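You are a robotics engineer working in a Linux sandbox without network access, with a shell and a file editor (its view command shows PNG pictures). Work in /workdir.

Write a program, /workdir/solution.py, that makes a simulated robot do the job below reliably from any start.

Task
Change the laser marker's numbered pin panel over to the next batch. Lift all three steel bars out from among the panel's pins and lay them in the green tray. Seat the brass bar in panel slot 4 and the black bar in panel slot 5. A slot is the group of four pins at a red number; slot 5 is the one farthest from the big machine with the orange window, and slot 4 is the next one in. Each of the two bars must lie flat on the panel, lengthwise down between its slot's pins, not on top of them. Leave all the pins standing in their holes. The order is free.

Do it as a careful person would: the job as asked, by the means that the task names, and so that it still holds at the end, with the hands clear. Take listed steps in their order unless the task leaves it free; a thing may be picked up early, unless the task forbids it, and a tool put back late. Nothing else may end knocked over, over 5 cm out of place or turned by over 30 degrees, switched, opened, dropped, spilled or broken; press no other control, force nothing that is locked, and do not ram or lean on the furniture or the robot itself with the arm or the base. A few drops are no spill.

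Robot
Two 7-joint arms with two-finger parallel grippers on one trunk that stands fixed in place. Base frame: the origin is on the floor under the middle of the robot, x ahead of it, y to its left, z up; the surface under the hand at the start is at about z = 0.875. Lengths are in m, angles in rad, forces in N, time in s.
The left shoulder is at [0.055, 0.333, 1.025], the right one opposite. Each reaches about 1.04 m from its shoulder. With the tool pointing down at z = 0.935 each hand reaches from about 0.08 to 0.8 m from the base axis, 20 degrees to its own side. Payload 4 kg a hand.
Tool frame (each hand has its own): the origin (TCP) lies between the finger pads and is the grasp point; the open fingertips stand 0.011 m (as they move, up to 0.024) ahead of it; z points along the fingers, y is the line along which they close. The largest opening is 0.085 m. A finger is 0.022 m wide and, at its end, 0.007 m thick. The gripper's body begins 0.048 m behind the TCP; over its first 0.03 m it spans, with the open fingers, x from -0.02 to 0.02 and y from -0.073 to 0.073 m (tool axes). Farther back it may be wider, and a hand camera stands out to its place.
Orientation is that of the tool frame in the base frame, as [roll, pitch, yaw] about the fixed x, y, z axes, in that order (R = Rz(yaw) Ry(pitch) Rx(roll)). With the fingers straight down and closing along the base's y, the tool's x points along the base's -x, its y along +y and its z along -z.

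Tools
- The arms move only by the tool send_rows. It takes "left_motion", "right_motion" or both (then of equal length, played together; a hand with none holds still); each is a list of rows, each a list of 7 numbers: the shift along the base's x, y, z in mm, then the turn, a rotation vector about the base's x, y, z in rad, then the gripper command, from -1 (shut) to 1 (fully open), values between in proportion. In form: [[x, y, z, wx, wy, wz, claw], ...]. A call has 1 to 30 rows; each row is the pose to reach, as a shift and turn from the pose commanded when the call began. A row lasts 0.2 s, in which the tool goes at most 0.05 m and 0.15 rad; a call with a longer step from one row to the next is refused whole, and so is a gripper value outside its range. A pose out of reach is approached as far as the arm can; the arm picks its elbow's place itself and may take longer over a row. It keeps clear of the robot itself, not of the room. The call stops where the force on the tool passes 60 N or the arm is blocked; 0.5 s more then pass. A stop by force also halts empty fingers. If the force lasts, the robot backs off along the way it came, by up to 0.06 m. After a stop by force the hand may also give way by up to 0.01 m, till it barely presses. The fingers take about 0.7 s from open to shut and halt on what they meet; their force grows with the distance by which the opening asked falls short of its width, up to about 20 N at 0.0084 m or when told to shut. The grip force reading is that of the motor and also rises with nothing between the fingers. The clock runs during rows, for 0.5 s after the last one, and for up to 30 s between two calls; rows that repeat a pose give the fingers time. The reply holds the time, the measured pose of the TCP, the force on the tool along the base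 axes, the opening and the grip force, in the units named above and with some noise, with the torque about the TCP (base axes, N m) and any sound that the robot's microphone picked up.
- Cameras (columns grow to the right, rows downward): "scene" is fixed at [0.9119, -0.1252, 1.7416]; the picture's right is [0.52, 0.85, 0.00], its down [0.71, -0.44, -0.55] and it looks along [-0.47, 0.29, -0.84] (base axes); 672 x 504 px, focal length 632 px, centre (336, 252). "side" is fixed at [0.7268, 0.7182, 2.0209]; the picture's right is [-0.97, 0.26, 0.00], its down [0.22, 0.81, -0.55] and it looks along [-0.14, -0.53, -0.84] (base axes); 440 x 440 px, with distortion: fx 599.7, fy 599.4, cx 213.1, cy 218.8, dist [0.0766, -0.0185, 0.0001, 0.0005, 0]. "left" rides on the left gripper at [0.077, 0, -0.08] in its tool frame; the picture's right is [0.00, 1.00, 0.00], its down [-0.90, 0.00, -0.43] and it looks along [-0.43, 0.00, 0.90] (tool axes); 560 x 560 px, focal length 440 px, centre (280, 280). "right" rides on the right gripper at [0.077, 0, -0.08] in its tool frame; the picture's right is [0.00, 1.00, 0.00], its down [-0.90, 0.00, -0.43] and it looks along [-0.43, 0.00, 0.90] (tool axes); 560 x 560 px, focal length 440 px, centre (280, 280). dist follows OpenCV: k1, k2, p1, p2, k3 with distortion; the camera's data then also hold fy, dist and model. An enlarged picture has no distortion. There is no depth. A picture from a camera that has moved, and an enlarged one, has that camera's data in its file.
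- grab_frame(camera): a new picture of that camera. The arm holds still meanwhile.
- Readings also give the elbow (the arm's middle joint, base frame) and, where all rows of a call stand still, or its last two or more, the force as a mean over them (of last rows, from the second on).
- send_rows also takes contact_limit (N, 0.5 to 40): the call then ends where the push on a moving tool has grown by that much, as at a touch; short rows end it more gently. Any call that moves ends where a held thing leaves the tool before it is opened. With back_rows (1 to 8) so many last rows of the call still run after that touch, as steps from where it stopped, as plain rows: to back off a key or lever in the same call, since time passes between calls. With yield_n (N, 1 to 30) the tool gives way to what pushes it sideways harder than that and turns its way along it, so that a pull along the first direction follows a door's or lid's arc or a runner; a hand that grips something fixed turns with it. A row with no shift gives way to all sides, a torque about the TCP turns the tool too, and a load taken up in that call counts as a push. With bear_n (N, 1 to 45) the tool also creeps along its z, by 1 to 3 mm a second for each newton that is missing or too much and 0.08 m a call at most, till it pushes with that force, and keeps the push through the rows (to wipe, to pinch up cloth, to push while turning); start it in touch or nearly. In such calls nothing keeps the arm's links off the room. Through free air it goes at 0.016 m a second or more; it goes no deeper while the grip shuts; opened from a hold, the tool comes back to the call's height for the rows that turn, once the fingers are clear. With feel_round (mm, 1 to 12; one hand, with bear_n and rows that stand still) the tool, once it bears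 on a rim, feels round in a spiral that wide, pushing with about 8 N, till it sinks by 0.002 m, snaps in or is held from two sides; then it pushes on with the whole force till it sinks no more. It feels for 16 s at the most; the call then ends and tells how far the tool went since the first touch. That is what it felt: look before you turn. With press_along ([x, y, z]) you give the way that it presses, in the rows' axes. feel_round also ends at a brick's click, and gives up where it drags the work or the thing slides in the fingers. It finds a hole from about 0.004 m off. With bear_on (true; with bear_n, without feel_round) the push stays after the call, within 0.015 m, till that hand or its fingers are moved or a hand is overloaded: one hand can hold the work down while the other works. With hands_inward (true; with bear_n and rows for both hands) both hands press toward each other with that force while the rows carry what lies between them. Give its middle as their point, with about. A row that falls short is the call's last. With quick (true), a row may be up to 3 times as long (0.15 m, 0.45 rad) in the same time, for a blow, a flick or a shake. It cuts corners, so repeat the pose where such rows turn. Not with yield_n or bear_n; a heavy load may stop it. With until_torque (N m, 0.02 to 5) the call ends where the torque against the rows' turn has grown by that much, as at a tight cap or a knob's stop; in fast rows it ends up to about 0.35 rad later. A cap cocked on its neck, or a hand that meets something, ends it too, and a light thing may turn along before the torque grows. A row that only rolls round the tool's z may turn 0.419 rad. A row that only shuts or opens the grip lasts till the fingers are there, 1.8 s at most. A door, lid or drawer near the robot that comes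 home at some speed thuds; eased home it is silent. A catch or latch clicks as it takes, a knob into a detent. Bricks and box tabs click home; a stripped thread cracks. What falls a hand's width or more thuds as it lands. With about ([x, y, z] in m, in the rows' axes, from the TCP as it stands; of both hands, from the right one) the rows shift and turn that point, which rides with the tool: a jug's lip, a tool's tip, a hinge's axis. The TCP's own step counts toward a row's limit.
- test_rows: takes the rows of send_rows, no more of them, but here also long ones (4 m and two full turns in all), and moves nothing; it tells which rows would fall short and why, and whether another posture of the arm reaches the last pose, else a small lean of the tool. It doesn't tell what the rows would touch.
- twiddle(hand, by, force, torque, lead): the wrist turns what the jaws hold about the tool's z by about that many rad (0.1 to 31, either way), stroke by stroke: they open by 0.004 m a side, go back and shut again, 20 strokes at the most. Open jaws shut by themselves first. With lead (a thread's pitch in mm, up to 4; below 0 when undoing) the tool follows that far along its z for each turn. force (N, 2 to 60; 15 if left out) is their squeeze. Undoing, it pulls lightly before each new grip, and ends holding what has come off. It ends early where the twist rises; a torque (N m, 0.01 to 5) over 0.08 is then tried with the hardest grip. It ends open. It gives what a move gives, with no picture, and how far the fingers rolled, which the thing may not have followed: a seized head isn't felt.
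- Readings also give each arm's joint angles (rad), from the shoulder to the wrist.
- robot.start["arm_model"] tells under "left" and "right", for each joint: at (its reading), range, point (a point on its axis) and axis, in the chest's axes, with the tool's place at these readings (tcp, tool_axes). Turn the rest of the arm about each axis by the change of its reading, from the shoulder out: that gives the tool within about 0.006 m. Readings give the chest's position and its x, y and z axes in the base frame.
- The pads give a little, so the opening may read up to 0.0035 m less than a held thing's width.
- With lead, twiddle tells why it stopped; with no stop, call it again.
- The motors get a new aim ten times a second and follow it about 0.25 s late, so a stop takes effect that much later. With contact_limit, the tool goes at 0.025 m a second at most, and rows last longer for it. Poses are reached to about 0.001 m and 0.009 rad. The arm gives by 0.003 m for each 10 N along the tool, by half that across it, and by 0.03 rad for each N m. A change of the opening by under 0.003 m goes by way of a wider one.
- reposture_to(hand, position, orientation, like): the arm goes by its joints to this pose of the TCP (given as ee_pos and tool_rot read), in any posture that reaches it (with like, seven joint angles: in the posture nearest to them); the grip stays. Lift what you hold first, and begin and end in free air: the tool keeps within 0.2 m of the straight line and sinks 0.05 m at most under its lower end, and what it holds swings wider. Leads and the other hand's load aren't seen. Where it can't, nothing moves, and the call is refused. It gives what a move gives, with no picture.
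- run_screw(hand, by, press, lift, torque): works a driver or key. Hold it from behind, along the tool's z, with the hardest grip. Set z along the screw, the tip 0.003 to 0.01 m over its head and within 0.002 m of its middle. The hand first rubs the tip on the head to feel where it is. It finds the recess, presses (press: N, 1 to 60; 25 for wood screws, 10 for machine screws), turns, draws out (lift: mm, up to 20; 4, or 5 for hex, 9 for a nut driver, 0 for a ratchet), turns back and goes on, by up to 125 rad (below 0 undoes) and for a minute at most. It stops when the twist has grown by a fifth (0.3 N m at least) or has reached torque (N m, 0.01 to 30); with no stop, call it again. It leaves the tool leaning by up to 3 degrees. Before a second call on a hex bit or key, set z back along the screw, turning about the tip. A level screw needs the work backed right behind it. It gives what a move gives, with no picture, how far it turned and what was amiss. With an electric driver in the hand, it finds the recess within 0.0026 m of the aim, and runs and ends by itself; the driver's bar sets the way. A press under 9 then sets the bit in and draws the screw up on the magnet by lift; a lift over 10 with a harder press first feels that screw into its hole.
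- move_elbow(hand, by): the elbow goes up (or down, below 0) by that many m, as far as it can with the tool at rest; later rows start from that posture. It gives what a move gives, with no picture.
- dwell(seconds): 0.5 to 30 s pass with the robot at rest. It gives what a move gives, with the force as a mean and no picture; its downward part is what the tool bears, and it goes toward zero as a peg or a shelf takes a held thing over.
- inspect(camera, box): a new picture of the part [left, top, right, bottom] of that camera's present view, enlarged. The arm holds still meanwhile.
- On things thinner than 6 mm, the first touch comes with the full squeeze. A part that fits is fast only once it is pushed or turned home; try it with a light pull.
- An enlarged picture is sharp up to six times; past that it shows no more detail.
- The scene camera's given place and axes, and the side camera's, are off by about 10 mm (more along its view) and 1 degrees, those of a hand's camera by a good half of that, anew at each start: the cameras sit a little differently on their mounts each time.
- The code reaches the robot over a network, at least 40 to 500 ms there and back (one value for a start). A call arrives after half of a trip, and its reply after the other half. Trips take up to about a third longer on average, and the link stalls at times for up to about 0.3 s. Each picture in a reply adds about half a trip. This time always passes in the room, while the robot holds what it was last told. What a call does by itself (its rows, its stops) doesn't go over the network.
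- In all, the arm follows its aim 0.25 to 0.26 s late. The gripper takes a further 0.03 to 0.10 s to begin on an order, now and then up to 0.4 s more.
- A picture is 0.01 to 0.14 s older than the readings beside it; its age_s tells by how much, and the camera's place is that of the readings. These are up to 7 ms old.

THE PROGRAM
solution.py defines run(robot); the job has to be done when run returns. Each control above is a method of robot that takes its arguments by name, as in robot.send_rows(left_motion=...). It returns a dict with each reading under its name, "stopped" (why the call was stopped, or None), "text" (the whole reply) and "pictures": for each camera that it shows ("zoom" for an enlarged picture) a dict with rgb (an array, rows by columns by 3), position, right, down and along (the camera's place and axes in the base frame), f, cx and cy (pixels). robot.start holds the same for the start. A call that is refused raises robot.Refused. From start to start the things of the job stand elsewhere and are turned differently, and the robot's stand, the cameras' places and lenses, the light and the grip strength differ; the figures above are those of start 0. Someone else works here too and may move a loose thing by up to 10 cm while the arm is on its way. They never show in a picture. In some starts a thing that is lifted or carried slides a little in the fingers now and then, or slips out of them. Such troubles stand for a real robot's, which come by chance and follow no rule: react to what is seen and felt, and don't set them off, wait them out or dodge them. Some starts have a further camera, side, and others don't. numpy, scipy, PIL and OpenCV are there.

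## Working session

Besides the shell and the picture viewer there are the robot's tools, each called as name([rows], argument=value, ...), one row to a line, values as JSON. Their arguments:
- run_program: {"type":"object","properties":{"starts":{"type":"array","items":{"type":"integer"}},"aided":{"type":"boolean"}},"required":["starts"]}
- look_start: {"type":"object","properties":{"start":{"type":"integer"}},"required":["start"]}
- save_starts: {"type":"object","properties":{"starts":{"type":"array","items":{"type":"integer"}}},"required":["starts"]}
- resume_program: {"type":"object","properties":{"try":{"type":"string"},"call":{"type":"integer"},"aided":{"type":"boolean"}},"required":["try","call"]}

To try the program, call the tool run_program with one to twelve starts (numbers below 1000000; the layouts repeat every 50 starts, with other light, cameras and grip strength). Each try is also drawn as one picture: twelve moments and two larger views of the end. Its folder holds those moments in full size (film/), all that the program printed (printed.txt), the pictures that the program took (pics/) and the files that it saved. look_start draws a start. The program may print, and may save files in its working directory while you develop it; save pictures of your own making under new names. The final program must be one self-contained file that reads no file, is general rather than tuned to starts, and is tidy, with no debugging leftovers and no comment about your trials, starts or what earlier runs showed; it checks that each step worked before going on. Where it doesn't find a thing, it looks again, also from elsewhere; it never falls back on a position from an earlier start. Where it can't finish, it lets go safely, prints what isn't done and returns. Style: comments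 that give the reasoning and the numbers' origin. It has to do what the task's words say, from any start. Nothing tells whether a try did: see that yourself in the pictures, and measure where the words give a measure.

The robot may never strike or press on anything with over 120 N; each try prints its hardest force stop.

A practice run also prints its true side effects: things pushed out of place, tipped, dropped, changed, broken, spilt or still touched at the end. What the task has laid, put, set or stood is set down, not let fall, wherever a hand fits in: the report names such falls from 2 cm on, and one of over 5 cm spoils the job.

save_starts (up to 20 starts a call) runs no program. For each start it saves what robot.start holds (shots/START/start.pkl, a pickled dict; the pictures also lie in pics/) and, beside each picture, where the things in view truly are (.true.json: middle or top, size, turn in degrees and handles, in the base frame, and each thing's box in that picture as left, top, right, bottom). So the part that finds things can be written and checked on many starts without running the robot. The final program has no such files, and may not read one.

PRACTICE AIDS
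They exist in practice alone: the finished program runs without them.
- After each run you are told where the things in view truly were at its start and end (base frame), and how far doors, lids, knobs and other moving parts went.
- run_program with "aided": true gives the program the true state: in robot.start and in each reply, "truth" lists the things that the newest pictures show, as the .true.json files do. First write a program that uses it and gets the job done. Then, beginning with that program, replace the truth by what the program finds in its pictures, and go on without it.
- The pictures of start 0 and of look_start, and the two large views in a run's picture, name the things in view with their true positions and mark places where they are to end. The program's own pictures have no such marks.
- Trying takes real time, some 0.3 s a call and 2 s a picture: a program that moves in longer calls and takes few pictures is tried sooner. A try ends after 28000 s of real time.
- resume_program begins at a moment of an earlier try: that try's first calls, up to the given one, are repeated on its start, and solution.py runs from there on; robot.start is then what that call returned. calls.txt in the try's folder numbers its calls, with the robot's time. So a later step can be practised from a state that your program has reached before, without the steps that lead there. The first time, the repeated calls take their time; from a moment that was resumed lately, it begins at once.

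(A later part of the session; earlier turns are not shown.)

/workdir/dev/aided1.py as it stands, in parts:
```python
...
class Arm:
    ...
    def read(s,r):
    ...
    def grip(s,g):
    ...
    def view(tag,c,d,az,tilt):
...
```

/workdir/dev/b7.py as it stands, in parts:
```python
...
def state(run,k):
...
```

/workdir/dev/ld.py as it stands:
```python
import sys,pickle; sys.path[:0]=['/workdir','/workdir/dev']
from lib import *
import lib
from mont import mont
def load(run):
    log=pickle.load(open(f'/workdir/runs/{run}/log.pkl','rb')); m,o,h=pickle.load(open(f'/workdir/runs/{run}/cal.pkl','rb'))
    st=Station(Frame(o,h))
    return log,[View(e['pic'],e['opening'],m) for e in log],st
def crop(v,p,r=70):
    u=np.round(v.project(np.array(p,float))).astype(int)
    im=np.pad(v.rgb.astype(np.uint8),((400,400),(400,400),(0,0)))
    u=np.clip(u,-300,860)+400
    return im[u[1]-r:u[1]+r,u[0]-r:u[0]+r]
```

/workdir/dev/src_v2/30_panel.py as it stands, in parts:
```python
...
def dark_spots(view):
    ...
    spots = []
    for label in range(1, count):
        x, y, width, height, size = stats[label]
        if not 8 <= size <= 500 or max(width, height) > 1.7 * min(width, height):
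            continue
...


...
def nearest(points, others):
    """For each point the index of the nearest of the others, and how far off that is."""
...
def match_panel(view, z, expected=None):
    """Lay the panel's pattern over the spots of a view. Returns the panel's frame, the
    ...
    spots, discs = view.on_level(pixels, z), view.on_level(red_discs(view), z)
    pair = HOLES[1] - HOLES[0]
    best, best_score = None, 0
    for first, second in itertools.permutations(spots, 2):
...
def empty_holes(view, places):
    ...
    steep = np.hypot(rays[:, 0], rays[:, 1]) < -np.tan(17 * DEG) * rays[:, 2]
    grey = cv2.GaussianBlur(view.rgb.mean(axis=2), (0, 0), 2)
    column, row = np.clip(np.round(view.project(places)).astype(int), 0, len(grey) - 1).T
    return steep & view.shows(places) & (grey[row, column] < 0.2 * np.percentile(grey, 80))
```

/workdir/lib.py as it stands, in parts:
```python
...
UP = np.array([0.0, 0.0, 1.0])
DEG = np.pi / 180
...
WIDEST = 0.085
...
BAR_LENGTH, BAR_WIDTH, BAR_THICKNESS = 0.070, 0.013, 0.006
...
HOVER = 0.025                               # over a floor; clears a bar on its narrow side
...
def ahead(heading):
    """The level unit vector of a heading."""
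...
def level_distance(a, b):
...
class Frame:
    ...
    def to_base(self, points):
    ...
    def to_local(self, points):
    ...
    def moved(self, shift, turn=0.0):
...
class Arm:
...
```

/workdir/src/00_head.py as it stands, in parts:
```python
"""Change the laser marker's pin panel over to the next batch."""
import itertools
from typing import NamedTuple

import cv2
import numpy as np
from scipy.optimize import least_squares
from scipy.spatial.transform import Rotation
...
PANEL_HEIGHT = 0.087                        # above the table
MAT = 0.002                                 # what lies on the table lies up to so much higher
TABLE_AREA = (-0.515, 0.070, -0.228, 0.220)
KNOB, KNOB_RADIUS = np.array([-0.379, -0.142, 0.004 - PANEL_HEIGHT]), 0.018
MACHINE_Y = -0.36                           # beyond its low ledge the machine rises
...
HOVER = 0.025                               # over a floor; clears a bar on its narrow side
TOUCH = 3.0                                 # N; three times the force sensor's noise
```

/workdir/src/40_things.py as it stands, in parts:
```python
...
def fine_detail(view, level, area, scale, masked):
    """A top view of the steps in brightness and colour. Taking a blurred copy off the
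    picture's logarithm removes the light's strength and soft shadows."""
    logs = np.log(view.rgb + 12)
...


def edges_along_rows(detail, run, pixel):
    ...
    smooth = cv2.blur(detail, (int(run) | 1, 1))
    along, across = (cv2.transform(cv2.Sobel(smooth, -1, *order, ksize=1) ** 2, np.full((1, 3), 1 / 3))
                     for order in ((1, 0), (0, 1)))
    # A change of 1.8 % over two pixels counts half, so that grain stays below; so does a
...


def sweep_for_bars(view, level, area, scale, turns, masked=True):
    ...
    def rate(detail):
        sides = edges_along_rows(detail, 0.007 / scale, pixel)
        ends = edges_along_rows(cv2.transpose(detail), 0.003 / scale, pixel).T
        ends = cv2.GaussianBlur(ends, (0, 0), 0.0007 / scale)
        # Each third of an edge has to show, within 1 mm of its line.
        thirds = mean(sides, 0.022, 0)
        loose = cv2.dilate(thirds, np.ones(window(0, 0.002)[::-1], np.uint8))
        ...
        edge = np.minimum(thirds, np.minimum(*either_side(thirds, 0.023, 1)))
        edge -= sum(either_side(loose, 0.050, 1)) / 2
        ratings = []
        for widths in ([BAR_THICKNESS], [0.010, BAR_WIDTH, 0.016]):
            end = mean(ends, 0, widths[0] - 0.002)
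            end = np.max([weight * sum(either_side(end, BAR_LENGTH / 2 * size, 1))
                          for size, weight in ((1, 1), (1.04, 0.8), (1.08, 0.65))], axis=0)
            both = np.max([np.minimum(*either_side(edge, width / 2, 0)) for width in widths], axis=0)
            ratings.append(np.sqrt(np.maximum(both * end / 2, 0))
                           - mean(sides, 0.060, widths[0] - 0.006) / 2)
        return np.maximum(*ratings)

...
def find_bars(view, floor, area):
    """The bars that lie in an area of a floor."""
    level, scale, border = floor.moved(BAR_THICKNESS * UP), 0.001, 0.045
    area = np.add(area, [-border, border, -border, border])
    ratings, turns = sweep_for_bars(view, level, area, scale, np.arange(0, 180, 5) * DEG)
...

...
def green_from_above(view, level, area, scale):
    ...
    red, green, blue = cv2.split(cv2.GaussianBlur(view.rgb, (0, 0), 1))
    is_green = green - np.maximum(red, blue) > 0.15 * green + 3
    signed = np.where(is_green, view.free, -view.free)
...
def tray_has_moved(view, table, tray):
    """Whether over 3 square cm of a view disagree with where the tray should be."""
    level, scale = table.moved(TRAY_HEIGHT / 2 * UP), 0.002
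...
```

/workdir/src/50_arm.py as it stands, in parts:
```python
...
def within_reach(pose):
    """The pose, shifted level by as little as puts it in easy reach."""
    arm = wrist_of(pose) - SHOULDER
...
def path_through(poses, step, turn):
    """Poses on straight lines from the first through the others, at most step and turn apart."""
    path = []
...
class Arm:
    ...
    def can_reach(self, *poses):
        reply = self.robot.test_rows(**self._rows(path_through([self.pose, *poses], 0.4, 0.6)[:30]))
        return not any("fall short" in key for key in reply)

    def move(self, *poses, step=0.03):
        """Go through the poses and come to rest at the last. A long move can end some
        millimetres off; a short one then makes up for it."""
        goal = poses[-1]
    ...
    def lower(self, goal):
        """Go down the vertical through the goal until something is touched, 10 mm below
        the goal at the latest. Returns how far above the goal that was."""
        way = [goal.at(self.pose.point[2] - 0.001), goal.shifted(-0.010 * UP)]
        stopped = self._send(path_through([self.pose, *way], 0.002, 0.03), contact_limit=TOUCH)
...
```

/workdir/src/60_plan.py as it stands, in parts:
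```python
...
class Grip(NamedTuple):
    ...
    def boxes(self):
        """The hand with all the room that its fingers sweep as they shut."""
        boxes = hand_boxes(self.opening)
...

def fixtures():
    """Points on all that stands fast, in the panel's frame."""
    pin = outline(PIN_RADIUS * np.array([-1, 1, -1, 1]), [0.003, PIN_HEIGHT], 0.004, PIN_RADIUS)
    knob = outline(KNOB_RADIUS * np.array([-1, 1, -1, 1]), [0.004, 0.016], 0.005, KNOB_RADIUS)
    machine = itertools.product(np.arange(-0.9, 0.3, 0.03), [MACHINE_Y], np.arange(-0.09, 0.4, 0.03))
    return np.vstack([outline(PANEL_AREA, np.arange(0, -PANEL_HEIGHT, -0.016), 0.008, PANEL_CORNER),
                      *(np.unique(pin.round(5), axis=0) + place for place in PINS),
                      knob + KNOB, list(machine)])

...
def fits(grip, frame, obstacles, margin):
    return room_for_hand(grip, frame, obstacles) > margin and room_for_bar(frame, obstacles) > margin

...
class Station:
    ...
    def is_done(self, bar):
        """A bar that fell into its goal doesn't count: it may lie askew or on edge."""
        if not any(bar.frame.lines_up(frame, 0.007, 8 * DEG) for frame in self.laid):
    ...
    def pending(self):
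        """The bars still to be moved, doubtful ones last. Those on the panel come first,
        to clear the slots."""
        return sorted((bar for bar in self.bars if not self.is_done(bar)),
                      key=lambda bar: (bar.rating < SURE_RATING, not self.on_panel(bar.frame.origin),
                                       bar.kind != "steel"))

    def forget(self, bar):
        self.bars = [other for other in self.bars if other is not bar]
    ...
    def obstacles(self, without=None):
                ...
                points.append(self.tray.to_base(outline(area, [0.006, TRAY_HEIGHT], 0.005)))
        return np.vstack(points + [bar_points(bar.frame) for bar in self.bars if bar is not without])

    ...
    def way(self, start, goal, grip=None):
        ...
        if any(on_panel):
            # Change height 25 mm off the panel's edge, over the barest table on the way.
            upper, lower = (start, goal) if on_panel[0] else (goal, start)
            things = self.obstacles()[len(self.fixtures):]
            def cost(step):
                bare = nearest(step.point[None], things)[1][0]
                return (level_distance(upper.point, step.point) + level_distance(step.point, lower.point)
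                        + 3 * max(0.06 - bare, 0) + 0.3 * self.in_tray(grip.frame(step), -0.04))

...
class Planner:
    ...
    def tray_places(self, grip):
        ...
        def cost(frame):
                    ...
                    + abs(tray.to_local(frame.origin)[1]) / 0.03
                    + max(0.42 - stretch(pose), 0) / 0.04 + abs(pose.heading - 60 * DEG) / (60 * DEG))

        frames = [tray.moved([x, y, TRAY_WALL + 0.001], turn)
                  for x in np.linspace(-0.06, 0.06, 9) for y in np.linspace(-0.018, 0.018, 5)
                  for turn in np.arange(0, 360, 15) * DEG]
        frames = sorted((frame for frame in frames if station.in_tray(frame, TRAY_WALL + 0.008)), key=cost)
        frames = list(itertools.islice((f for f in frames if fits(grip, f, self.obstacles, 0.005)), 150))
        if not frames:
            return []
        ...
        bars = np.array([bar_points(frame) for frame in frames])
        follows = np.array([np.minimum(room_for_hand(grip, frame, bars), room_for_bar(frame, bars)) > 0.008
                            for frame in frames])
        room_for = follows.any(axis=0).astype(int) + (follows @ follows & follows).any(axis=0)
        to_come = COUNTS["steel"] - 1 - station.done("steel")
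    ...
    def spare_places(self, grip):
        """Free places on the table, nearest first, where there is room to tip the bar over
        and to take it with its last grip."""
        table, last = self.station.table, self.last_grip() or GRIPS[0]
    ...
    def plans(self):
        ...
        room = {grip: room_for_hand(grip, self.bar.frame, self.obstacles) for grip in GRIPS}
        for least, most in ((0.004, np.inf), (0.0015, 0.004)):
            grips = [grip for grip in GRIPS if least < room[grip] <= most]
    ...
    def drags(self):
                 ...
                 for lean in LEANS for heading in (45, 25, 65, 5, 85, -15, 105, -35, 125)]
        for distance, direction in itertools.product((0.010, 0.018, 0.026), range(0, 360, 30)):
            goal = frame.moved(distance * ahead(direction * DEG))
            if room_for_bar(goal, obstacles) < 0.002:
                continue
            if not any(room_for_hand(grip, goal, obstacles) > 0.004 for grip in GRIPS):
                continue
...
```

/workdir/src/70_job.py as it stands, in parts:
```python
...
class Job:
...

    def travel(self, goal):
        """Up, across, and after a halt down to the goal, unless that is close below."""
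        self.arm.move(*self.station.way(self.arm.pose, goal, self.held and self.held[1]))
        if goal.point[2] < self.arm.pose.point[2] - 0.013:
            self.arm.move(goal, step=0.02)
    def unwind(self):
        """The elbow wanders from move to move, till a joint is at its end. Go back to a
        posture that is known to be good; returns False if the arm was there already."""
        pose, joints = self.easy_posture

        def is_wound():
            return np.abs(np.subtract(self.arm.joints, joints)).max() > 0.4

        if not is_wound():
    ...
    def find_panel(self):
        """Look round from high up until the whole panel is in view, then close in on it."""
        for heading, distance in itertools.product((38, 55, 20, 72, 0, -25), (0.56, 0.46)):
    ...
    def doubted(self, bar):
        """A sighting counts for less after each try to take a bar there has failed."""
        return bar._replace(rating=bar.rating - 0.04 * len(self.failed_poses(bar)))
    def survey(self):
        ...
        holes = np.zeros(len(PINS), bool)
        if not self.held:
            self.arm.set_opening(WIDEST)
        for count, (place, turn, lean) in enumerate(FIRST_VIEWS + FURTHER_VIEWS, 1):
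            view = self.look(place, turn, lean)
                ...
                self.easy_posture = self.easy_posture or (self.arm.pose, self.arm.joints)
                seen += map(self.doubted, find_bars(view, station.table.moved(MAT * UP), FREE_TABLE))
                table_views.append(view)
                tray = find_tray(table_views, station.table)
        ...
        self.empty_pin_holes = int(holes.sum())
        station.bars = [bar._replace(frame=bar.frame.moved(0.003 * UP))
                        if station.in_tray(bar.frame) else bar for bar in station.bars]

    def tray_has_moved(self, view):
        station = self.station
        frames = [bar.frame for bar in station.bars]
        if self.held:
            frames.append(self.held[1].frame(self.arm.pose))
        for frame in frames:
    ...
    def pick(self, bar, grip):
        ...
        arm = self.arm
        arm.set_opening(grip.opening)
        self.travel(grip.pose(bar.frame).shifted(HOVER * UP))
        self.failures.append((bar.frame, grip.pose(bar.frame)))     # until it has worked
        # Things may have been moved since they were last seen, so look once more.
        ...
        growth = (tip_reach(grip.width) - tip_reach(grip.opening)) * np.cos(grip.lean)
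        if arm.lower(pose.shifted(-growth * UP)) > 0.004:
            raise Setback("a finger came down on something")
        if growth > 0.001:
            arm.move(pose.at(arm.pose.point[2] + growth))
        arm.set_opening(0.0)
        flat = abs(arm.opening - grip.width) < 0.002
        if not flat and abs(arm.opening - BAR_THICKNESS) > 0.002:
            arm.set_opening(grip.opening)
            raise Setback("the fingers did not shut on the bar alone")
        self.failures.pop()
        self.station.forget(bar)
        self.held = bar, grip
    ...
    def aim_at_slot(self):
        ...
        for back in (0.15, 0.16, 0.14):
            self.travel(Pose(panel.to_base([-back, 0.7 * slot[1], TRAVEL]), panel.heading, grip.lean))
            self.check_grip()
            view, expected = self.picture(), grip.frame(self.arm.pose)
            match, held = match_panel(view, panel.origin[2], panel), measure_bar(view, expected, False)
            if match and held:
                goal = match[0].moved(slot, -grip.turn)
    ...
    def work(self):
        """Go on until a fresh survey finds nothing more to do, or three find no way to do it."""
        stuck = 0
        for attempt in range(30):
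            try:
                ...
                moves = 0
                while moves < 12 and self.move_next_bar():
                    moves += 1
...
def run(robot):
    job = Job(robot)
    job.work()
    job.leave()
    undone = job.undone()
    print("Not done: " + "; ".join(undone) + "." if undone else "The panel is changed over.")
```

```bash
cd /workdir; for s in 3 6 8 9; do r=015_start$s; echo == $r; grep -B7 -A0 "^# draw_free.*True" runs/$r/trace.txt | cut -c1-150 | sed 's/ j\[.*\]//' | head -24; grep -E "^# (choose_plan|PLANTED|draw_free|.*RAISED)" runs/$r/trace.txt | sed -E 's/([0-9]\.[0-9]{3})[0-9]/\1/g; s/, /,/g' | cut -c1-130 | grep -v "brass\|black"; done
```

```text
== 015_start3
# choose_plan [steelF([0.736,0.161,0.962],45.0)r0.40] -> [G(t0 a0 l46 o0.028) F([0.370,-0.018,0.880],132.0) True]
# choose_plan [steelF([0.689,0.215,0.962],45.0)r0.39] -> [G(t0 a0 l46 o0.028) F([0.356,-0.061,0.880],132.0) True]
# PLANTED F([0.654,0.178,0.974],-10.0)
# choose_plan [steelF([0.653,0.178,0.962],170.0)r0.44] -> [G(t180 a0.008 l46 o0.018) F([0.356,-0.061,0.880],312.0) True]
# choose_plan [steelF([0.787,0.110,0.962],45.0)r0.43] -> [G(t0 a0 l46 o0.028) F([0.384,0.024,0.880],132.0) True]
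== 015_start6
# choose_plan [steelF([0.772,0.126,0.962],45.0)r0.43] -> [G(t0 a0 l46 o0.028) F([0.446,-0.116,0.880],462.0) True]
# PLANTED F([0.427,-0.045,0.890],117.0)
# choose_plan [steelF([0.823,0.075,0.962],45.0)r0.40] -> [G(t0 a0 l46 o0.028) F([0.439,-0.122,0.880],462.0) True]
# PLANTED F([0.690,0.143,0.974],-10.0)
# choose_plan [steelF([0.687,0.144,0.962],170.0)r0.49] -> [G(t180 a0.008 l46 o0.018) F([0.380,-0.056,0.880],297.0) True]
# choose_plan [steelF([0.724,0.179,0.962],45.0)r0.47] -> [G(t0 a0 l46 o0.028) F([0.447,-0.117,0.880],462.0) True]
# choose_plan [steelF([0.420,-0.044,0.880],135.0)r0.49] -> None
# choose_plan [steelF([0.420,-0.044,0.880],135.0)r0.49] -> None
# choose_plan [steelF([0.420,-0.044,0.880],135.0)r0.49] -> None
# choose_plan [steelF([0.422,-0.042,0.880],135.0)r0.44] -> None
# draw_free [steelF([0.422,-0.042,0.880],135.0)r0.44] -> False
# choose_plan [steelF([0.422,-0.042,0.880],135.0)r0.47] -> None
# draw_free [steelF([0.422,-0.042,0.880],135.0)r0.47] -> False
# choose_plan [steelF([0.422,-0.042,0.880],135.0)r0.47] -> None
# draw_free [steelF([0.422,-0.042,0.880],135.0)r0.47] -> False
== 015_start8
219 735.0 send2 [0.4992, -0.0774, 1.0133] h45.0 l20.0 op0.0 g32.8 F[-0.1, -0.5, -0.5] 
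220 739.8 send16 [0.4116, -0.0871, 0.9948] h-34.8 l46.0 op0.0 g33.2 F[0.2, 0.2, -0.3] 
221 742.1 send7 [0.4131, -0.0885, 0.9108] h-35.0 l46.0 op0.0 g32.0 F[-0.2, -0.2, -0.3] 
222 746.3 send18 [0.4116, -0.088, 0.8845] h-35.0 l46.0 op0.0 g32.7 F[-0.2, -0.8, 1.4] stopped in row 16 (right h
# lower [P([0.4124, -0.0878, 0.8867],-35.0,46)] -> -0.0021
223 749.0 send9 [0.4221, -0.1014, 0.8846] h-35.0 l45.9 op0.0 g32.9 F[-0.4, 1.3, 2.8] 
224 751.5 send8 [0.4224, -0.1022, 0.9093] h-35.0 l46.0 op0.0 g33.1 F[1.0, -0.4, -0.5] 
# draw_free [steelF([0.4124, -0.0878, 0.8807],94.9)r0.35] -> True
# choose_plan [steelF([0.725,0.249,0.962],44.9)r0.42] -> [G(t0 a0 l46 o0.028) F([0.447,-0.055,0.880],337.4) True]
# PLANTED F([0.414,-0.085,0.890],97.4)
# choose_plan [steelF([0.773,0.196,0.962],44.9)r0.41] -> [G(t0 a0 l46 o0.028) F([0.455,-0.115,0.880],127.4) True]
# PLANTED F([0.691,0.213,0.974],-0.1)
# choose_plan [steelF([0.823,0.145,0.962],44.9)r0.39] -> [G(t0 a0 l46 o0.028) F([0.455,-0.115,0.880],127.4) True]
# choose_plan [steelF([0.691,0.211,0.962],164.9)r0.29] -> [G(t-90 a0 l46 o0.078) F([0.641,-0.017,0.876],89.9) False]
# survey RAISED Setback('out of reach')
# choose_plan [steelF([0.645,-0.015,0.877],89.9)r0.42] -> [G(t0 a0 l46 o0.028) F([0.447,-0.055,0.880],127.4) True]
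# choose_plan [steelF([0.637,-0.011,0.877],44.9)r0.46] -> [G(t0 a0 l46 o0.028) F([0.447,-0.055,0.880],127.4) True]
# choose_plan [steelF([0.412,-0.087,0.880],94.9)r0.34] -> None
# choose_plan [steelF([0.412,-0.087,0.880],94.9)r0.34] -> None
# choose_plan [steelF([0.412,-0.087,0.880],94.9)r0.34] -> None
# choose_plan [steelF([0.412,-0.087,0.880],94.9)r0.35] -> None
# draw_free [steelF([0.412,-0.087,0.880],94.9)r0.35] -> True
# choose_plan [steelF([0.423,-0.102,0.880],94.9)r0.43] -> [G(t-90 a0 l25 o0.078) F([0.556,-0.102,0.876],134.9) False]
# choose_plan [steelF([0.553,-0.103,0.877],134.9)r0.34] -> [G(t180 a0.016 l46 o0.028) F([0.442,-0.146,0.880],292.4) True]
== 015_start9
# choose_plan [steelF([0.688,0.213,0.962],45.0)r0.43] -> [G(t0 a0 l46 o0.028) F([0.412,-0.073,0.880],469.5) True]
# choose_plan [steelF([0.629,0.135,0.962],175.0)r0.46] -> [G(t180 a0 l46 o0.028) F([0.412,-0.073,0.880],289.5) True]
# choose_plan [steelF([0.787,0.110,0.962],45.0)r0.41] -> [G(t0 a0 l46 o0.028) F([0.367,-0.077,0.880],469.5) True]
# choose_plan [steelF([0.734,0.159,0.962],45.0)r0.39] -> [G(t0 a0 l46 o0.028) F([0.322,-0.080,0.880],484.5) True]
# pick RAISED Setback('stopped in row 8 (right hand): the held thing left the tool; the commanded pose is now the measured one')
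```

```bash
cd /workdir && grep -B8 -A8 "survey RAISED" runs/015_start8/trace.txt | cut -c1-260; cd dev; cat > c1.py <<'E'
from b7 import *
st=state('015_start6',-1); bar=min(st.bars,key=lambda b:level_distance(b.frame.origin,(.422,-.042))); P=Planner(st,bar); O=P.obstacles; f=bar.frame
print(st.tray.to_local(f.origin),P.last_grip())
top=f.to_base(BAR_THICKNESS*UP)
print('press room',sorted([(round(room_at(Pose(top,h*DEG,l),hand_boxes(0.),O)*1e3,1),h,round(l/DEG)) for l in LEANS for h in range(-55,140,20)])[::-1][:5])
for d in (.01,.018,.026,.034):
    print(d,[(round(room_for_bar(g,O)*1e3),round(max(room_for_hand(q,g,O) for q in GRIPS)*1e3)) for g in (f.moved(d*ahead(a*DEG)) for a in range(0,360,30))])
E
python c1.py
```

```text
105 pic 30
106 309.3 send24 [0.6472, -0.017, 0.8721] h-0.3 l46.1 op0.0701 g40.1 F[1.3, -0.5, 0.5] j[1.1, 0.7, 0.5, 1.8, -2.1, -0.2, 1.4] stopped in row 22 (right hand): the force on the tool changed by as much as was asked; the commanded pose now 
# lower [P([0.6475, -0.0173, 0.8711],-0.1,46)] -> 0.0010
107 310.8 send2 [0.6472, -0.0172, 0.8721] h-0.4 l46.1 op0.0776 g0.0 F[0.4, 0.0, -0.2] j[1.1, 0.7, 0.5, 1.8, -2.1, -0.2, 1.4] 
# let_go [] -> steelF([0.6413, -0.0172, 0.8776],89.6)r0.29
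# set_aside [[F([0.6415, -0.0173, 0.8767],89.9)]] -> None
108 312.1 send2 [0.6472, -0.0172, 0.8721] h-0.4 l46.1 op0.0852 g0.0 F[-0.8, 0.5, 0.3] j[1.1, 0.7, 0.5, 1.8, -2.1, -0.2, 1.4] 
109 316.7 send16 [0.7797, 0.1568, 1.0368] h44.1 l41.8 op0.0852 g0.1 F[0.4, 0.6, -0.1] j[0.3, 1.2, -1.5, 0.5, -1.8, -1.2, 3.1] right hand out of reach, approached as far as the arm canrow 14 (row 14: joint 7 at its end (1 is at the shoulder); short by 0.006 m a
# survey RAISED Setback('out of reach')
110 318.2 send3 [0.7795, 0.1571, 1.037] h44.1 l41.8 op0.0852 g0.1 F[0.4, 0.6, -0.7] j[0.3, 1.2, -1.5, 0.5, -1.8, -1.2, 3.1] 
111 321.9 send14 [0.5408, -0.0346, 1.1187] h44.8 l25.4 op0.0852 g0.0 F[-0.6, -0.3, 0.4] j[-0.2, 0.8, -1.7, 1.3, -2.1, -1.5, 2.7] 
112 323.5 send3 [0.5453, -0.0335, 1.1218] h45.3 l25.5 op0.0852 g0.2 F[0.3, 0.0, -0.5] j[-0.2, 0.8, -1.7, 1.2, -2.1, -1.5, 2.7] 
113 338.8 repo0 [0.5444, -0.0334, 1.1212] h45.0 l25.5 op0.0852 g0.0 F[0.9, -0.4, -0.3] j[1.0, 0.4, 0.8, 1.3, -0.5, 1.2, 0.6] 
114 342.6 send14 [0.7796, 0.1599, 1.0372] h44.9 l41.7 op0.0852 g0.1 F[0.7, 0.3, 1.2] j[0.7, 1.0, 0.7, 0.5, -0.9, 1.1, 0.5] 
115 pic 31
116 347.9 send8 [0.6974, 0.2728, 1.0343] h45.1 l42.1 op0.0852 g0.1 F[0.3, 0.2, 0.9] j[0.9, 1.0, 0.8, 0.5, -0.8, 1.0, 0.3] 
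117 pic 32
[ 0.0256663  -0.03172209  0.005     ] Grip(turn=3.141592653589793, along=0.016, lean=0.4363323129985824, width=0.013, opening=0.028)
press room [(np.float64(7.9), 85, 50), (np.float64(7.6), 85, 46), (np.float64(7.3), 105, 50), (np.float64(7.3), -55, 12), (np.float64(7.2), 105, 46)]
0.01 [(7, 2), (11, 2), (6, 2), (2, 3), (0, 2), (0, 2), (1, 0), (1, 0), (0, 0), (0, 0), (0, 0), (2, 1)]
0.018 [(7, 1), (5, 2), (1, 7), (1, 5), (0, 7), (0, 2), (1, 2), (0, 0), (0, 1), (0, 0), (0, 1), (0, 0)]
0.026 [(4, 1), (1, 5), (0, 1), (0, 2), (0, 5), (0, 5), (1, 2), (0, 0), (0, 0), (0, 0), (0, 0), (0, 0)]
0.034 [(0, 1), (0, 1), (0, 0), (0, 1), (0, 1), (0, 7), (1, 2), (0, 0), (4, 3), (7, 6), (2, 1), (0, 1)]
```

```bash
cd /workdir && python - <<'E'
def edit(p,pairs):
    s=open(p).read()
    for a,b in pairs:
        assert s.count(a)==1,(p,a,s.count(a))
        s=s.replace(a,b)
    open(p,'w').write(s)

edit('src/70_job.py',[
('''    def travel(self, goal):
        """Up, across, and after a halt down to the goal, unless that is close below."""
        self.arm.move(*self.station.way(self.arm.pose, goal, self.held and self.held[1]))
''','''    def travel(self, goal, opening=WIDEST):
        """Up, across, and after a halt down to the goal, unless that is close below. Empty
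        fingers take the opening at that halt, where they have room."""
        self.arm.move(*self.station.way(self.arm.pose, goal, self.held and self.held[1]))
        if not self.held:
            self.arm.set_opening(opening)
'''),
('''        if not self.held:
            self.arm.set_opening(WIDEST)
        for count''','''        for count'''),
('''        arm.set_opening(grip.opening)
        self.travel(grip.pose(bar.frame).shifted(HOVER * UP))
''','''        self.travel(grip.pose(bar.frame).shifted(HOVER * UP), grip.opening)
'''),
('''                arm.set_opening(0.0)
                self.travel(start.shifted(HOVER * UP))
''','''                self.travel(start.shifted(HOVER * UP), opening=0.0)
'''),
('''        self.failures.pop()
''','''        self.failures = [(frame, pose) for frame, pose in self.failures
                         if level_distance(frame.origin, bar.frame.origin) > 0.008]
'''),
('for attempt in range(30):','for attempt in range(24):'),
('while moves < 12 and','while moves < 8 and'),
('''            if self.held:
                self.arm.lower(self.arm.pose.at(''','''            if self.held and self.arm.opening > BAR_THICKNESS / 2:
                self.arm.lower(self.arm.pose.at('''),
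('''    job.work()
    job.leave()
''','''    try:
        job.work()
    finally:
        job.leave()
'''),
])
edit('src/60_plan.py',[
('''        for distance, direction in itertools.product((0.010, 0.018, 0.026), range(0, 360, 30)):
''','''        for least, distance, direction in itertools.product(
                (AMPLE_ROOM, LEAST_ROOM), (0.010, 0.018, 0.026), range(0, 360, 30)):
'''),
('room_for_hand(grip, goal, obstacles) > 0.004 for','room_for_hand(grip, goal, obstacles) > least for'),
('for least, most in ((0.004, np.inf), (0.0015, 0.004)):','for least, most in ((AMPLE_ROOM, np.inf), (LEAST_ROOM, AMPLE_ROOM)):'),
('''

def fixtures():''','''# Round the hand. A move ends about 0.7 mm off, and a tight spot is entered by touch.
AMPLE_ROOM, LEAST_ROOM = 0.004, 0.0015


def fixtures():'''),
])
E
./build.sh lib; awk 'length>100{print FILENAME": "FNR": "length}' src/*.py; python -c "import pyflakes" ; python -c "import pycodestyle"; python -c "import flake8"
```

```text
src/40_things.py: 63: 103
src/40_things.py: 101: 101
src/60_plan.py: 55: 101
src/60_plan.py: 91: 101
src/60_plan.py: 145: 101
src/60_plan.py: 157: 101
src/60_plan.py: 179: 105
src/60_plan.py: 225: 102
src/60_plan.py: 230: 107
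src/60_plan.py: 231: 105
src/60_plan.py: 237: 107
src/70_job.py: 122: 101
src/70_job.py: 273: 102
src/70_job.py: 276: 103Traceback (most recent call last):
  File "<string>", line 1, in <module>
    import pyflakes
ModuleNotFoundError: No module named 'pyflakes'
Traceback (most recent call last):
  File "<string>", line 1, in <module>
    import pycodestyle
ModuleNotFoundError: No module named 'pycodestyle'
Traceback (most recent call last):
  File "<string>", line 1, in <module>
    import flake8
ModuleNotFoundError: No module named 'flake8'
```

```bash
cd /workdir && python - <<'E'
def edit(p,pairs):
    s=open(p).read()
    for a,b in pairs:
        assert s.count(a)==1,(p,a,s.count(a))
        s=s.replace(a,b)
    open(p,'w').write(s)

edit('src/00_head.py',[
('''"""Change the laser marker's pin panel over to the next batch."""''','''"""Change the laser marker's pin panel over to the next batch.

The right hand's camera finds the panel by its holes and red numbers, which also calibrates
that camera, and then the tray and the five bars. Each bar is taken by its sides, carried low
and set down by touch: steel in the tray, brass in slot 4, black in slot 5. Every step is
checked. After one that failed, and at the end, the whole station is surveyed anew.
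"""'''),
('MAT = 0.002                                 # what lies on the table lies up to so much higher\n',''),
('KNOB, KNOB_RADIUS =','PLATE = 0.002                               # the thickness of the round plate on the table\nKNOB, KNOB_RADIUS ='),
('''TOUCH = 3.0  ''','''SLIDE = 0.007                               # a bar within this of its place is still "there"
TOUCH = 3.0  '''),
])
s=open('src/00_head.py').read().replace('''SLIDE = 0.007                               # a bar within this of its place is still "there"\n''',''); open('src/00_head.py','w').write(s)

edit('src/30_panel.py',[
('''    for label in range(1, count):
''','''    for label in range(1, count):
        # A 6 mm hole is 4 to 25 px across from 0.6 to 0.1 m, and a disc fills 0.79 of its box.
'''),
('''    pair = HOLES[1] - HOLES[0]
''','''    # Any two spots as far apart as a pair of holes may be any such pair. The tolerances
    # allow for a height that is only guessed, and stay well under the pair's 21 mm.
    pair = HOLES[1] - HOLES[0]
'''),
('''    grey = cv2.GaussianBlur(view.rgb.mean(axis=2), (0, 0), 2)
    column''','''    grey = cv2.GaussianBlur(view.rgb.mean(axis=2), (0, 0), 2)
    column'''),
('''    return steep & view.shows(places) & (grey[row, column] < 0.2 * np.percentile(grey, 80))''',
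'''    white = np.percentile(grey, 80)         # the panel fills most of the picture
    return steep & view.shows(places) & (grey[row, column] < 0.2 * white)'''),
])

edit('src/40_things.py',[
('''    along, across = (cv2.transform(cv2.Sobel(smooth, -1, *order, ksize=1) ** 2, np.full((1, 3), 1 / 3))
                     for order in ((1, 0), (0, 1)))''','''    mean_of_colours = np.full((1, 3), 1 / 3)
    along, across = (cv2.transform(cv2.Sobel(smooth, -1, *order, ksize=1) ** 2, mean_of_colours)
                     for order in ((1, 0), (0, 1)))'''),
('''        sides = edges_along_rows(detail, 0.007 / scale, pixel)
''','''        # The runs are a tenth of a bar's length, and half of its thickness.
        sides = edges_along_rows(detail, 0.007 / scale, pixel)
'''),
('''        # Each third of an edge has to show, within 1 mm of its line.
''','''        # Each third of an edge has to show, within 1 mm of its line and best right on it.
'''),
('''        edge -= sum(either_side(loose, 0.050, 1)) / 2
''','''        # An edge that goes on 15 mm beyond the ends belongs to something longer.
        edge -= sum(either_side(loose, 0.050, 1)) / 2
'''),
('''            end = mean(ends, 0, widths[0] - 0.002)
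''','''            # Lying 6 or 12 mm higher, a bar looks 4 or 8 % longer from 0.16 m; that is rarer.
            end = mean(ends, 0, widths[0] - 0.002)
'''),
('''            both = np.max([np.minimum(*either_side(edge, width / 2, 0)) for width in widths], axis=0)
            ratings.append(np.sqrt(np.maximum(both * end / 2, 0))
                           - mean(sides, 0.060, widths[0] - 0.006) / 2)''','''            both = np.max([np.minimum(*either_side(edge, w / 2, 0)) for w in widths], axis=0)
            # Between its edges a bar is plain.
            clutter = mean(sides, 0.060, widths[0] - 0.006)
            ratings.append(np.sqrt(np.maximum(both * end / 2, 0)) - clutter / 2)'''),
('''    picture's logarithm removes the light's strength and soft shadows."""''','''    picture's logarithm removes the light's strength and soft shadows; the 12 that is
    added first keeps the grain of dark parts small."""'''),
('''    level, scale, border = floor.moved(BAR_THICKNESS * UP), 0.001, 0.045
''','''    level, scale = floor.moved(BAR_THICKNESS * UP), 0.001
    border = BAR_LENGTH / 2 + 0.010
'''),
('''    is_green = green - np''','''    # The tray's green tops its red and blue by over 0.3; a colour cast stays under 0.1.
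    is_green = green - np'''),
('''    """Whether over 3 square cm of a view disagree with where the tray should be."""''','''    """Whether over 3 square cm of a view disagree with where the tray should be. The 5 to
    8 mm on either side of its outline don't count: there the rim's height misleads."""'''),
])

edit('src/50_arm.py',[
('''    """The pose, shifted level by as little as puts it in easy reach."""''','''    """The pose, shifted level by as little as puts it in easy reach, well within STRETCH."""'''),
('''    """Poses on straight lines from the first through the others, at most step and turn apart."""''','''    """Poses on straight lines through the given ones, at most step and turn apart."""'''),
('''        reply = self.robot.test_rows(**self._rows(path_through([self.pose, *poses], 0.4, 0.6)[:30]))
''','''        path = path_through([self.pose, *poses], 0.4, 0.6)      # test rows may be long
        reply = self.robot.test_rows(**self._rows(path[:30]))
'''),
('''        """Go through the poses and come to rest at the last. A long move can end some
        millimetres off; a short one then makes up for it."""''','''        """Go through the poses, step metres a row and within the rows' limit of 0.15 rad,
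        and come to rest at the last. A long move can end some millimetres off; a short
        one then makes up for it."""'''),
('''        """Go down the vertical through the goal until something is touched, 10 mm below
        the goal at the latest. Returns how far above the goal that was."""''','''        """Go down the vertical through the goal until something is touched, 10 mm below
        the goal at the latest. Returns how far above the goal that was. Rows of 2 mm keep
        the push under 10 N, though the arm stops 0.25 s late."""'''),
])

edit('src/60_plan.py',[
('''    machine = itertools.product(np.arange(-0.9, 0.3, 0.03), [MACHINE_Y], np.arange(-0.09, 0.4, 0.03))
    return np.vstack([outline(PANEL_AREA, np.arange(0, -PANEL_HEIGHT, -0.016), 0.008, PANEL_CORNER),
                      *(np.unique(pin.round(5), axis=0) + place for place in PINS),
                      knob + KNOB, list(machine)])''','''    panel = outline(PANEL_AREA, np.arange(0, -PANEL_HEIGHT, -0.016), 0.008, PANEL_CORNER)
    machine = [(x, MACHINE_Y, z) for x in np.arange(-0.9, 0.3, 0.03)
               for z in np.arange(-0.09, 0.4, 0.03)]
    pins = [np.unique(pin.round(5), axis=0) + place for place in PINS]
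    return np.vstack([panel, *pins, knob + KNOB, machine])'''),
('''    return room_for_hand(grip, frame, obstacles) > margin and room_for_bar(frame, obstacles) > margin''',
'''    return (room_for_hand(grip, frame, obstacles) > margin
            and room_for_bar(frame, obstacles) > margin)'''),
('''        return np.vstack(points + [bar_points(bar.frame) for bar in self.bars if bar is not without])''',
'''        points += [bar_points(bar.frame) for bar in self.bars if bar is not without]
        return np.vstack(points)'''),
('''        """The bars still to be moved, doubtful ones last. Those on the panel come first,
        to clear the slots."""
        return sorted((bar for bar in self.bars if not self.is_done(bar)),
                      key=lambda bar: (bar.rating < SURE_RATING, not self.on_panel(bar.frame.origin),
                                       bar.kind != "steel"))''','''        """The bars still to be moved, doubtful ones last. Those on the panel come first,
        to clear the slots."""
        def order(bar):
            is_doubtful, is_low = bar.rating < SURE_RATING, not self.on_panel(bar.frame.origin)
            return is_doubtful, is_low, bar.kind != "steel"

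        return sorted((bar for bar in self.bars if not self.is_done(bar)), key=order)'''),
('''            # Change height 25 mm off the panel's edge, over the barest table on the way.
''','''            # Change height with the bar's end 25 mm off the panel's edge.
'''),
('''                bare = nearest(step.point[None], things)[1][0]
                return (level_distance(upper.point, step.point) + level_distance(step.point, lower.point)
                        + 3 * max(0.06 - bare, 0) + 0.3 * self.in_tray(grip.frame(step), -0.04))''',
'''                """The way's length, and more where the table under the step isn't bare."""
                length = sum(level_distance(step.point, end.point) for end in (upper, lower))
                bare = nearest(step.point[None], things)[1][0]
                over_tray = self.in_tray(grip.frame(step), -0.04)
                return length + 3 * max(0.06 - bare, 0) + 0.3 * over_tray'''),
('''                    + max(0.42 - stretch(pose), 0) / 0.04 + abs(pose.heading - 60 * DEG) / (60 * DEG))
''','''                    + max(0.42 - stretch(pose), 0) / 0.04
                    + abs(pose.heading - 60 * DEG) / (60 * DEG))
'''),
('''        frames = sorted((frame for frame in frames if station.in_tray(frame, TRAY_WALL + 0.008)), key=cost)
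        frames = list(itertools.islice((f for f in frames if fits(grip, f, self.obstacles, 0.005)), 150))
''','''        # The tray's place is known to about 3 mm: keep the bar 8 mm and the hand 5 mm off.
        frames = sorted((f for f in frames if station.in_tray(f, TRAY_WALL + 0.008)), key=cost)
        free = (frame for frame in frames if fits(grip, frame, self.obstacles, 0.005))
        frames = list(itertools.islice(free, 150))
'''),
('''        follows = np.array([np.minimum(room_for_hand(grip, frame, bars), room_for_bar(frame, bars)) > 0.008
                            for frame in frames])
''','''        follows = np.array([np.minimum(room_for_hand(grip, frame, bars), room_for_bar(frame, bars))
                            for frame in frames]) > 0.008
'''),
('''        """A bar that fell into its goal doesn't count: it may lie askew or on edge."""''',
'''        """Whether a bar lies where it was laid, as far as a survey's 3 mm and 5 degrees tell.
        One that fell into its goal doesn't count: it may lie askew or on edge."""'''),
('''        and to take it with its last grip."""''','''        and to take it with its last grip. They keep a bar's length off the table's edge."""'''),
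('''        """The hand with all the room that its fingers sweep as they shut."""''','''        """The hand with all the room that its fingers sweep, shutting on a bar's narrow side."""'''),
])

edit('src/70_job.py',[
('''                seen += map(self.doubted, find_bars(view, station.table.moved(MAT * UP), FREE_TABLE))
''','''                floor = station.table.moved(PLATE * UP)
                seen += map(self.doubted, find_bars(view, floor, FREE_TABLE))
'''),
('''        station.bars = [bar._replace(frame=bar.frame.moved(0.003 * UP))
''','''        # The tray's floor is higher than the plate, on which the tray may partly stand.
        station.bars = [bar._replace(frame=bar.frame.moved(0.003 * UP))
'''),
('''            self.travel(Pose(panel.to_base([-back, 0.7 * slot[1], TRAVEL]), panel.heading, grip.lean))
''','''            # From here the rows of holes lie on both sides of the held bar.
            point = panel.to_base([-back, 0.7 * slot[1], TRAVEL])
            self.travel(Pose(point, panel.heading, grip.lean))
'''),
('''            match, held = match_panel(view, panel.origin[2], panel), measure_bar(view, expected, False)
''','''            match = match_panel(view, panel.origin[2], panel)
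            held = measure_bar(view, expected, masked=False)
'''),
('''        """A sighting counts for less after each try to take a bar there has failed."""''',
'''        """A sighting counts for less after each failure to take a bar there. A shadow is
        then dropped after one or two tries, and a clear bar only after six or more."""'''),
('''    def tray_has_moved(self, view):
''','''    def tray_has_moved(self, view):
        """The test for a moved tray, with the bars left out, and 5 mm round them."""
'''),
('''        def is_wound():
            return np.abs(np.subtract(self.arm.joints, joints)).max() > 0.4
''','''        def is_wound():
            return np.abs(np.subtract(self.arm.joints, joints)).max() > 0.4     # rad; harmless below
'''),
('''        if arm.lower(pose.shifted(-growth * UP)) > 0.004:
''','''        if arm.lower(pose.shifted(-growth * UP)) > 0.004:      # bars are 6 mm high, pins 9 mm
'''),
('''        flat = abs(arm.opening - grip.width) < 0.002
''','''        # On so narrow a bar the opening reads true to 1 mm, and tells which way up it lies.
        flat = abs(arm.opening - grip.width) < 0.002
'''),
('''        """Look round from high up until the whole panel is in view, then close in on it."""''',
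'''        """Look round from 0.5 m over the table, where a picture spans 0.6 m, until the whole
        panel is in view. Then close in on it."""'''),
('''        """Go on until a fresh survey finds nothing more to do, or three find no way to do it."""''',
'''        """Go on until a fresh survey finds nothing more to do, or three find no way to do it.
        A smooth job takes two rounds and five moves; the limits only end a hopeless one."""'''),
])
s=open('src/70_job.py').read().replace(".max() > 0.4     # rad; harmless below",".max() > 0.4").replace('''posture that is known to be good; returns False if the arm was there already."""''','''posture that is known to be good; returns False if it was within 0.4 rad of that."""'''); open('src/70_job.py','w').write(s)
E
./build.sh; awk 'length>100{print FILENAME": "FNR": "length}' src/*.py; wc solution.py
python - <<'E'
import ast,collections
t=ast.parse(open('/workdir/solution.py').read()); use=collections.Counter()
for n in ast.walk(t):
    if isinstance(n,ast.Name) and isinstance(n.ctx,ast.Load): use[n.id]+=1
    if isinstance(n,ast.Attribute) and isinstance(n.ctx,ast.Load): use[n.attr]+=1
import builtins
defs=set()
for n in ast.walk(t):
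    if isinstance(n,(ast.FunctionDef,ast.ClassDef)): defs.add(n.name)
    if isinstance(n,ast.Name) and isinstance(n.ctx,ast.Store): defs.add(n.id)
    if isinstance(n,ast.Attribute) and isinstance(n.ctx,ast.Store): defs.add(n.attr)
    if isinstance(n,ast.arg): defs.add(n.arg)
    if isinstance(n,ast.alias): defs.add(n.asname or n.name)
print('unused',[d for d in defs if not use[d]])
print('undefined',{n.id for n in ast.walk(t) if isinstance(n,ast.Name) and n.id not in defs and not hasattr(builtins,n.id)})
E
cd dev; python - <<'E'
from ld import *
# check the figures quoted in comments: tray green margin, tray error, touch forces
import glob,re,os
for run in ('011_start2','012_start26','012_start12','011_start14','015_start6'):
    log,V,st=load(run); v=V[9]; t=[x for x in log[9]['truth'] if x['name']=='marked-parts tray'][0]
    u=v.project(np.array(t['centre'])).astype(int); r,g,b=np.median(v.rgb[u[1]-5:u[1]+5,u[0]-5:u[0]+5].reshape(-1,3),0); w=np.percentile(v.rgb.reshape(-1,3),80,axis=0)
    tr=find_tray(V[8:10],st.table)
    F=[max(abs(float(x)) for x in re.search(r'F\[([^\]]*)\]',l).group(1).split(',')) for l in open(f'/workdir/runs/{run}/trace.txt') if 'as much as was asked' in l]
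    print(run,round((g-max(r,b))/g,2),round((w[1]-max(w[0],w[2]))/w[1],2),round(level_distance(tr.origin,t['centre'])*1e3,1),max(F))
E
grep -h -o "force[^;]*N[^;]*" ../runs/015_start6/calls.txt | head -3
```

```text
 1406  8472 68527 solution.py
unused ['__init__', '_']
undefined {'setback'}
011_start2 0.33 -0.04 2.0 2.3
012_start26 0.3 -0.0 1.9 1.4
012_start12 0.32 -0.05 2.5 1.7
011_start14 0.3 -0.1 1.8 1.7
015_start6 0.28 -0.11 3.7 1.4
```

```bash
cd /workdir && python - <<'E'
def edit(p,pairs):
    s=open(p).read()
    for a,b in pairs:
        assert s.count(a)==1,(p,a,s.count(a))
        s=s.replace(a,b)
    open(p,'w').write(s)
edit('src/40_things.py',[("by over 0.3; a colour cast stays under 0.1.","by about 0.3 of itself; the table's by 0.")])
edit('src/50_arm.py',[('''Rows of 2 mm keep
        the push under 10 N, though the arm stops 0.25 s late."""''','''The arm stops 0.25 s
        late and gives 0.3 mm a newton, so rows of 2 mm add only about 8 N to the touch."""''')])
E
./build.sh dev dev/hook.py
```

```text
(no output)
```

run_program(starts=[6,29], aided=true)

```text
start 6: the program ran to its end; ended at 932 s after 287 calls; force stops 0; side effects: none; picture: runs/016_start6/film.png
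truly, at the start (base frame, m): steel bar middle [0.725, 0.179, 0.965], turned 135.0 degrees; done tray top [0.418, -0.086, 0.88], turned -48.0 degrees; brass bar middle [0.509, 0.014, 0.878], turned 135.0 degrees; panel slot 4 top [0.722, 0.176, 0.962], turned 135.0 degrees; black aluminium bar middle [0.566, -0.056, 0.88], turned 57.0 degrees; panel slot 5 top [0.672, 0.227, 0.962], turned 135.0 degrees; steel bar middle [0.773, 0.126, 0.965], turned 135.0 degrees; steel bar middle [0.823, 0.075, 0.965], turned 135.0 degrees; marked-parts tray middle [0.418, -0.086, 0.882], turned -48.0 degrees; locating pin middle [0.646, 0.216, 0.963], turned 135.0 degrees; locating pin middle [0.661, 0.201, 0.963], turned 135.0 degrees; locating pin middle [0.683, 0.253, 0.963], turned 135.0 degrees; locating pin middle [0.696, 0.165, 0.963], turned 135.0 degrees
truly, at the end (base frame, m): steel bar middle [0.428, -0.047, 0.883], turned -143.0 degrees; done tray top [0.418, -0.086, 0.88], turned -48.0 degrees; brass bar middle [0.724, 0.176, 0.965], turned 135.0 degrees; panel slot 4 top [0.722, 0.176, 0.962], turned 135.0 degrees; black aluminium bar middle [0.672, 0.227, 0.965], turned 135.0 degrees; panel slot 5 top [0.672, 0.227, 0.962], turned 135.0 degrees; steel bar middle [0.387, -0.052, 0.883], turned -168.0 degrees; steel bar middle [0.448, -0.116, 0.884], turned -168.0 degrees; gauge lever middle [0.356, 0.753, 1.07], turned to -0.0 degrees (shut 0.0, open 30.0); marked-parts tray middle [0.418, -0.086, 0.882], turned -48.0 degrees; gauge plunger middle [0.392, 0.717, 1.012], slid to -0.0 (shut 0.0, open 0.014); degreaser spray middle [0.251, 0.774, 1.01], turned -60.0 degrees; thickness gauge middle [0.375, 0.7, 0.98], turned 135.0 degrees; glass cleaner spray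 middle [0.191, 0.884, 1.01], turned -75.0 degrees; station two button flap middle [0.79, -0.317, 0.893], turned to -0.0 degrees (shut 0.0, open 115.0); station two start button middle [0.795, -0.322, 0.891], slid to -0.0 (shut 0.0, open 0.004)
truly, parts that move: gauge lever turns from 0 (shut) to 30 (open) degrees: -0 at the start, -0 to -0 on the way, -0 at the end; gauge plunger slides from 0 (shut) to 14 (open) mm: -0 at the start, -0 to -0 on the way, -0 at the end; station two button flap turns from 0 (shut) to 115 (open) degrees: -0 at the start, -0 to -0 on the way, -0 at the end; station two start button slides from 0 (shut) to 4 (open) mm: -0 at the start, -0 to -0 on the way, -0 at the end
Setback: planted
Setback: the bar or the tray is no longer where it was
Not done: only 2 of the steel bars are laid in the tray.

start 29: the program ran to its end; ended at 601 s after 209 calls; force stops 0; side effects: none; picture: runs/016_start29/film.png
truly, at the start (base frame, m): steel bar middle [0.69, 0.215, 0.965], turned 135.0 degrees; done tray top [0.375, 0.045, 0.879], turned 38.0 degrees; brass bar middle [0.475, 0.049, 0.878], turned 133.0 degrees; panel slot 4 top [0.687, 0.212, 0.962], turned 135.0 degrees; black aluminium bar middle [0.525, -0.035, 0.88], turned -60.0 degrees; panel slot 5 top [0.636, 0.262, 0.962], turned 135.0 degrees; steel bar middle [0.737, 0.161, 0.965], turned 135.0 degrees; steel bar middle [0.788, 0.111, 0.965], turned 135.0 degrees; marked-parts tray middle [0.375, 0.045, 0.881], turned 38.0 degrees; locating pin middle [0.61, 0.251, 0.963], turned 135.0 degrees; locating pin middle [0.625, 0.236, 0.963], turned 135.0 degrees; locating pin middle [0.647, 0.288, 0.963], turned 135.0 degrees; locating pin middle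 [0.662, 0.273, 0.963], turned 135.0 degrees; locating pin middle [0.661, 0.201, 0.963], turned 135.0 degrees; locating pin middle [0.676, 0.186, 0.963], turned 135.0 degrees; locating pin middle [0.698, 0.238, 0.963], turned 135.0 degrees
truly, at the end (base frame, m): steel bar middle [0.362, 0.036, 0.882], turned 37.0 degrees; done tray top [0.374, 0.045, 0.879], turned 38.0 degrees; brass bar middle [0.687, 0.213, 0.965], turned -45.0 degrees; panel slot 4 top [0.687, 0.212, 0.962], turned 135.0 degrees; black aluminium bar middle [0.638, 0.263, 0.965], turned -45.0 degrees; panel slot 5 top [0.636, 0.262, 0.962], turned 135.0 degrees; steel bar middle [0.324, 0.008, 0.882], turned -142.0 degrees; steel bar middle [0.397, 0.064, 0.882], turned -143.0 degrees; marked-parts tray middle [0.374, 0.045, 0.881], turned 38.0 degrees; thickness gauge middle [0.339, 0.735, 0.98], turned 135.0 degrees; station three button flap middle [0.577, -0.459, 0.893], turned to -0.0 degrees (shut 0.0, open 115.0); station three start button middle [0.583, -0.464, 0.891], slid to -0.0 (shut 0.0, open 0.004); station two button flap middle [0.754, -0.282, 0.893], turned to -0.0 degrees (shut 0.0, open 115.0); parts scale middle [0.495, 0.608, 0.884], turned 135.0 degrees; station two start button middle [0.759, -0.287, 0.891], slid to -0.0 (shut 0.0, open 0.004)
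truly, parts that move: station three button flap turns from 0 (shut) to 115 (open) degrees: -0 at the start, -0 to -0 on the way, -0 at the end; station three start button slides from 0 (shut) to 4 (open) mm: -0 at the start, -0 to -0 on the way, -0 at the end; station two button flap turns from 0 (shut) to 115 (open) degrees: -0 at the start, -0 to -0 on the way, -0 at the end; station two start button slides from 0 (shut) to 4 (open) mm: -0 at the start, -0 to -0 on the way, -0 at the end
Setback: planted
Setback: stopped in row 7 (right hand): the held thing left the tool; the commanded pose is now the measured one
The panel is changed over.
```

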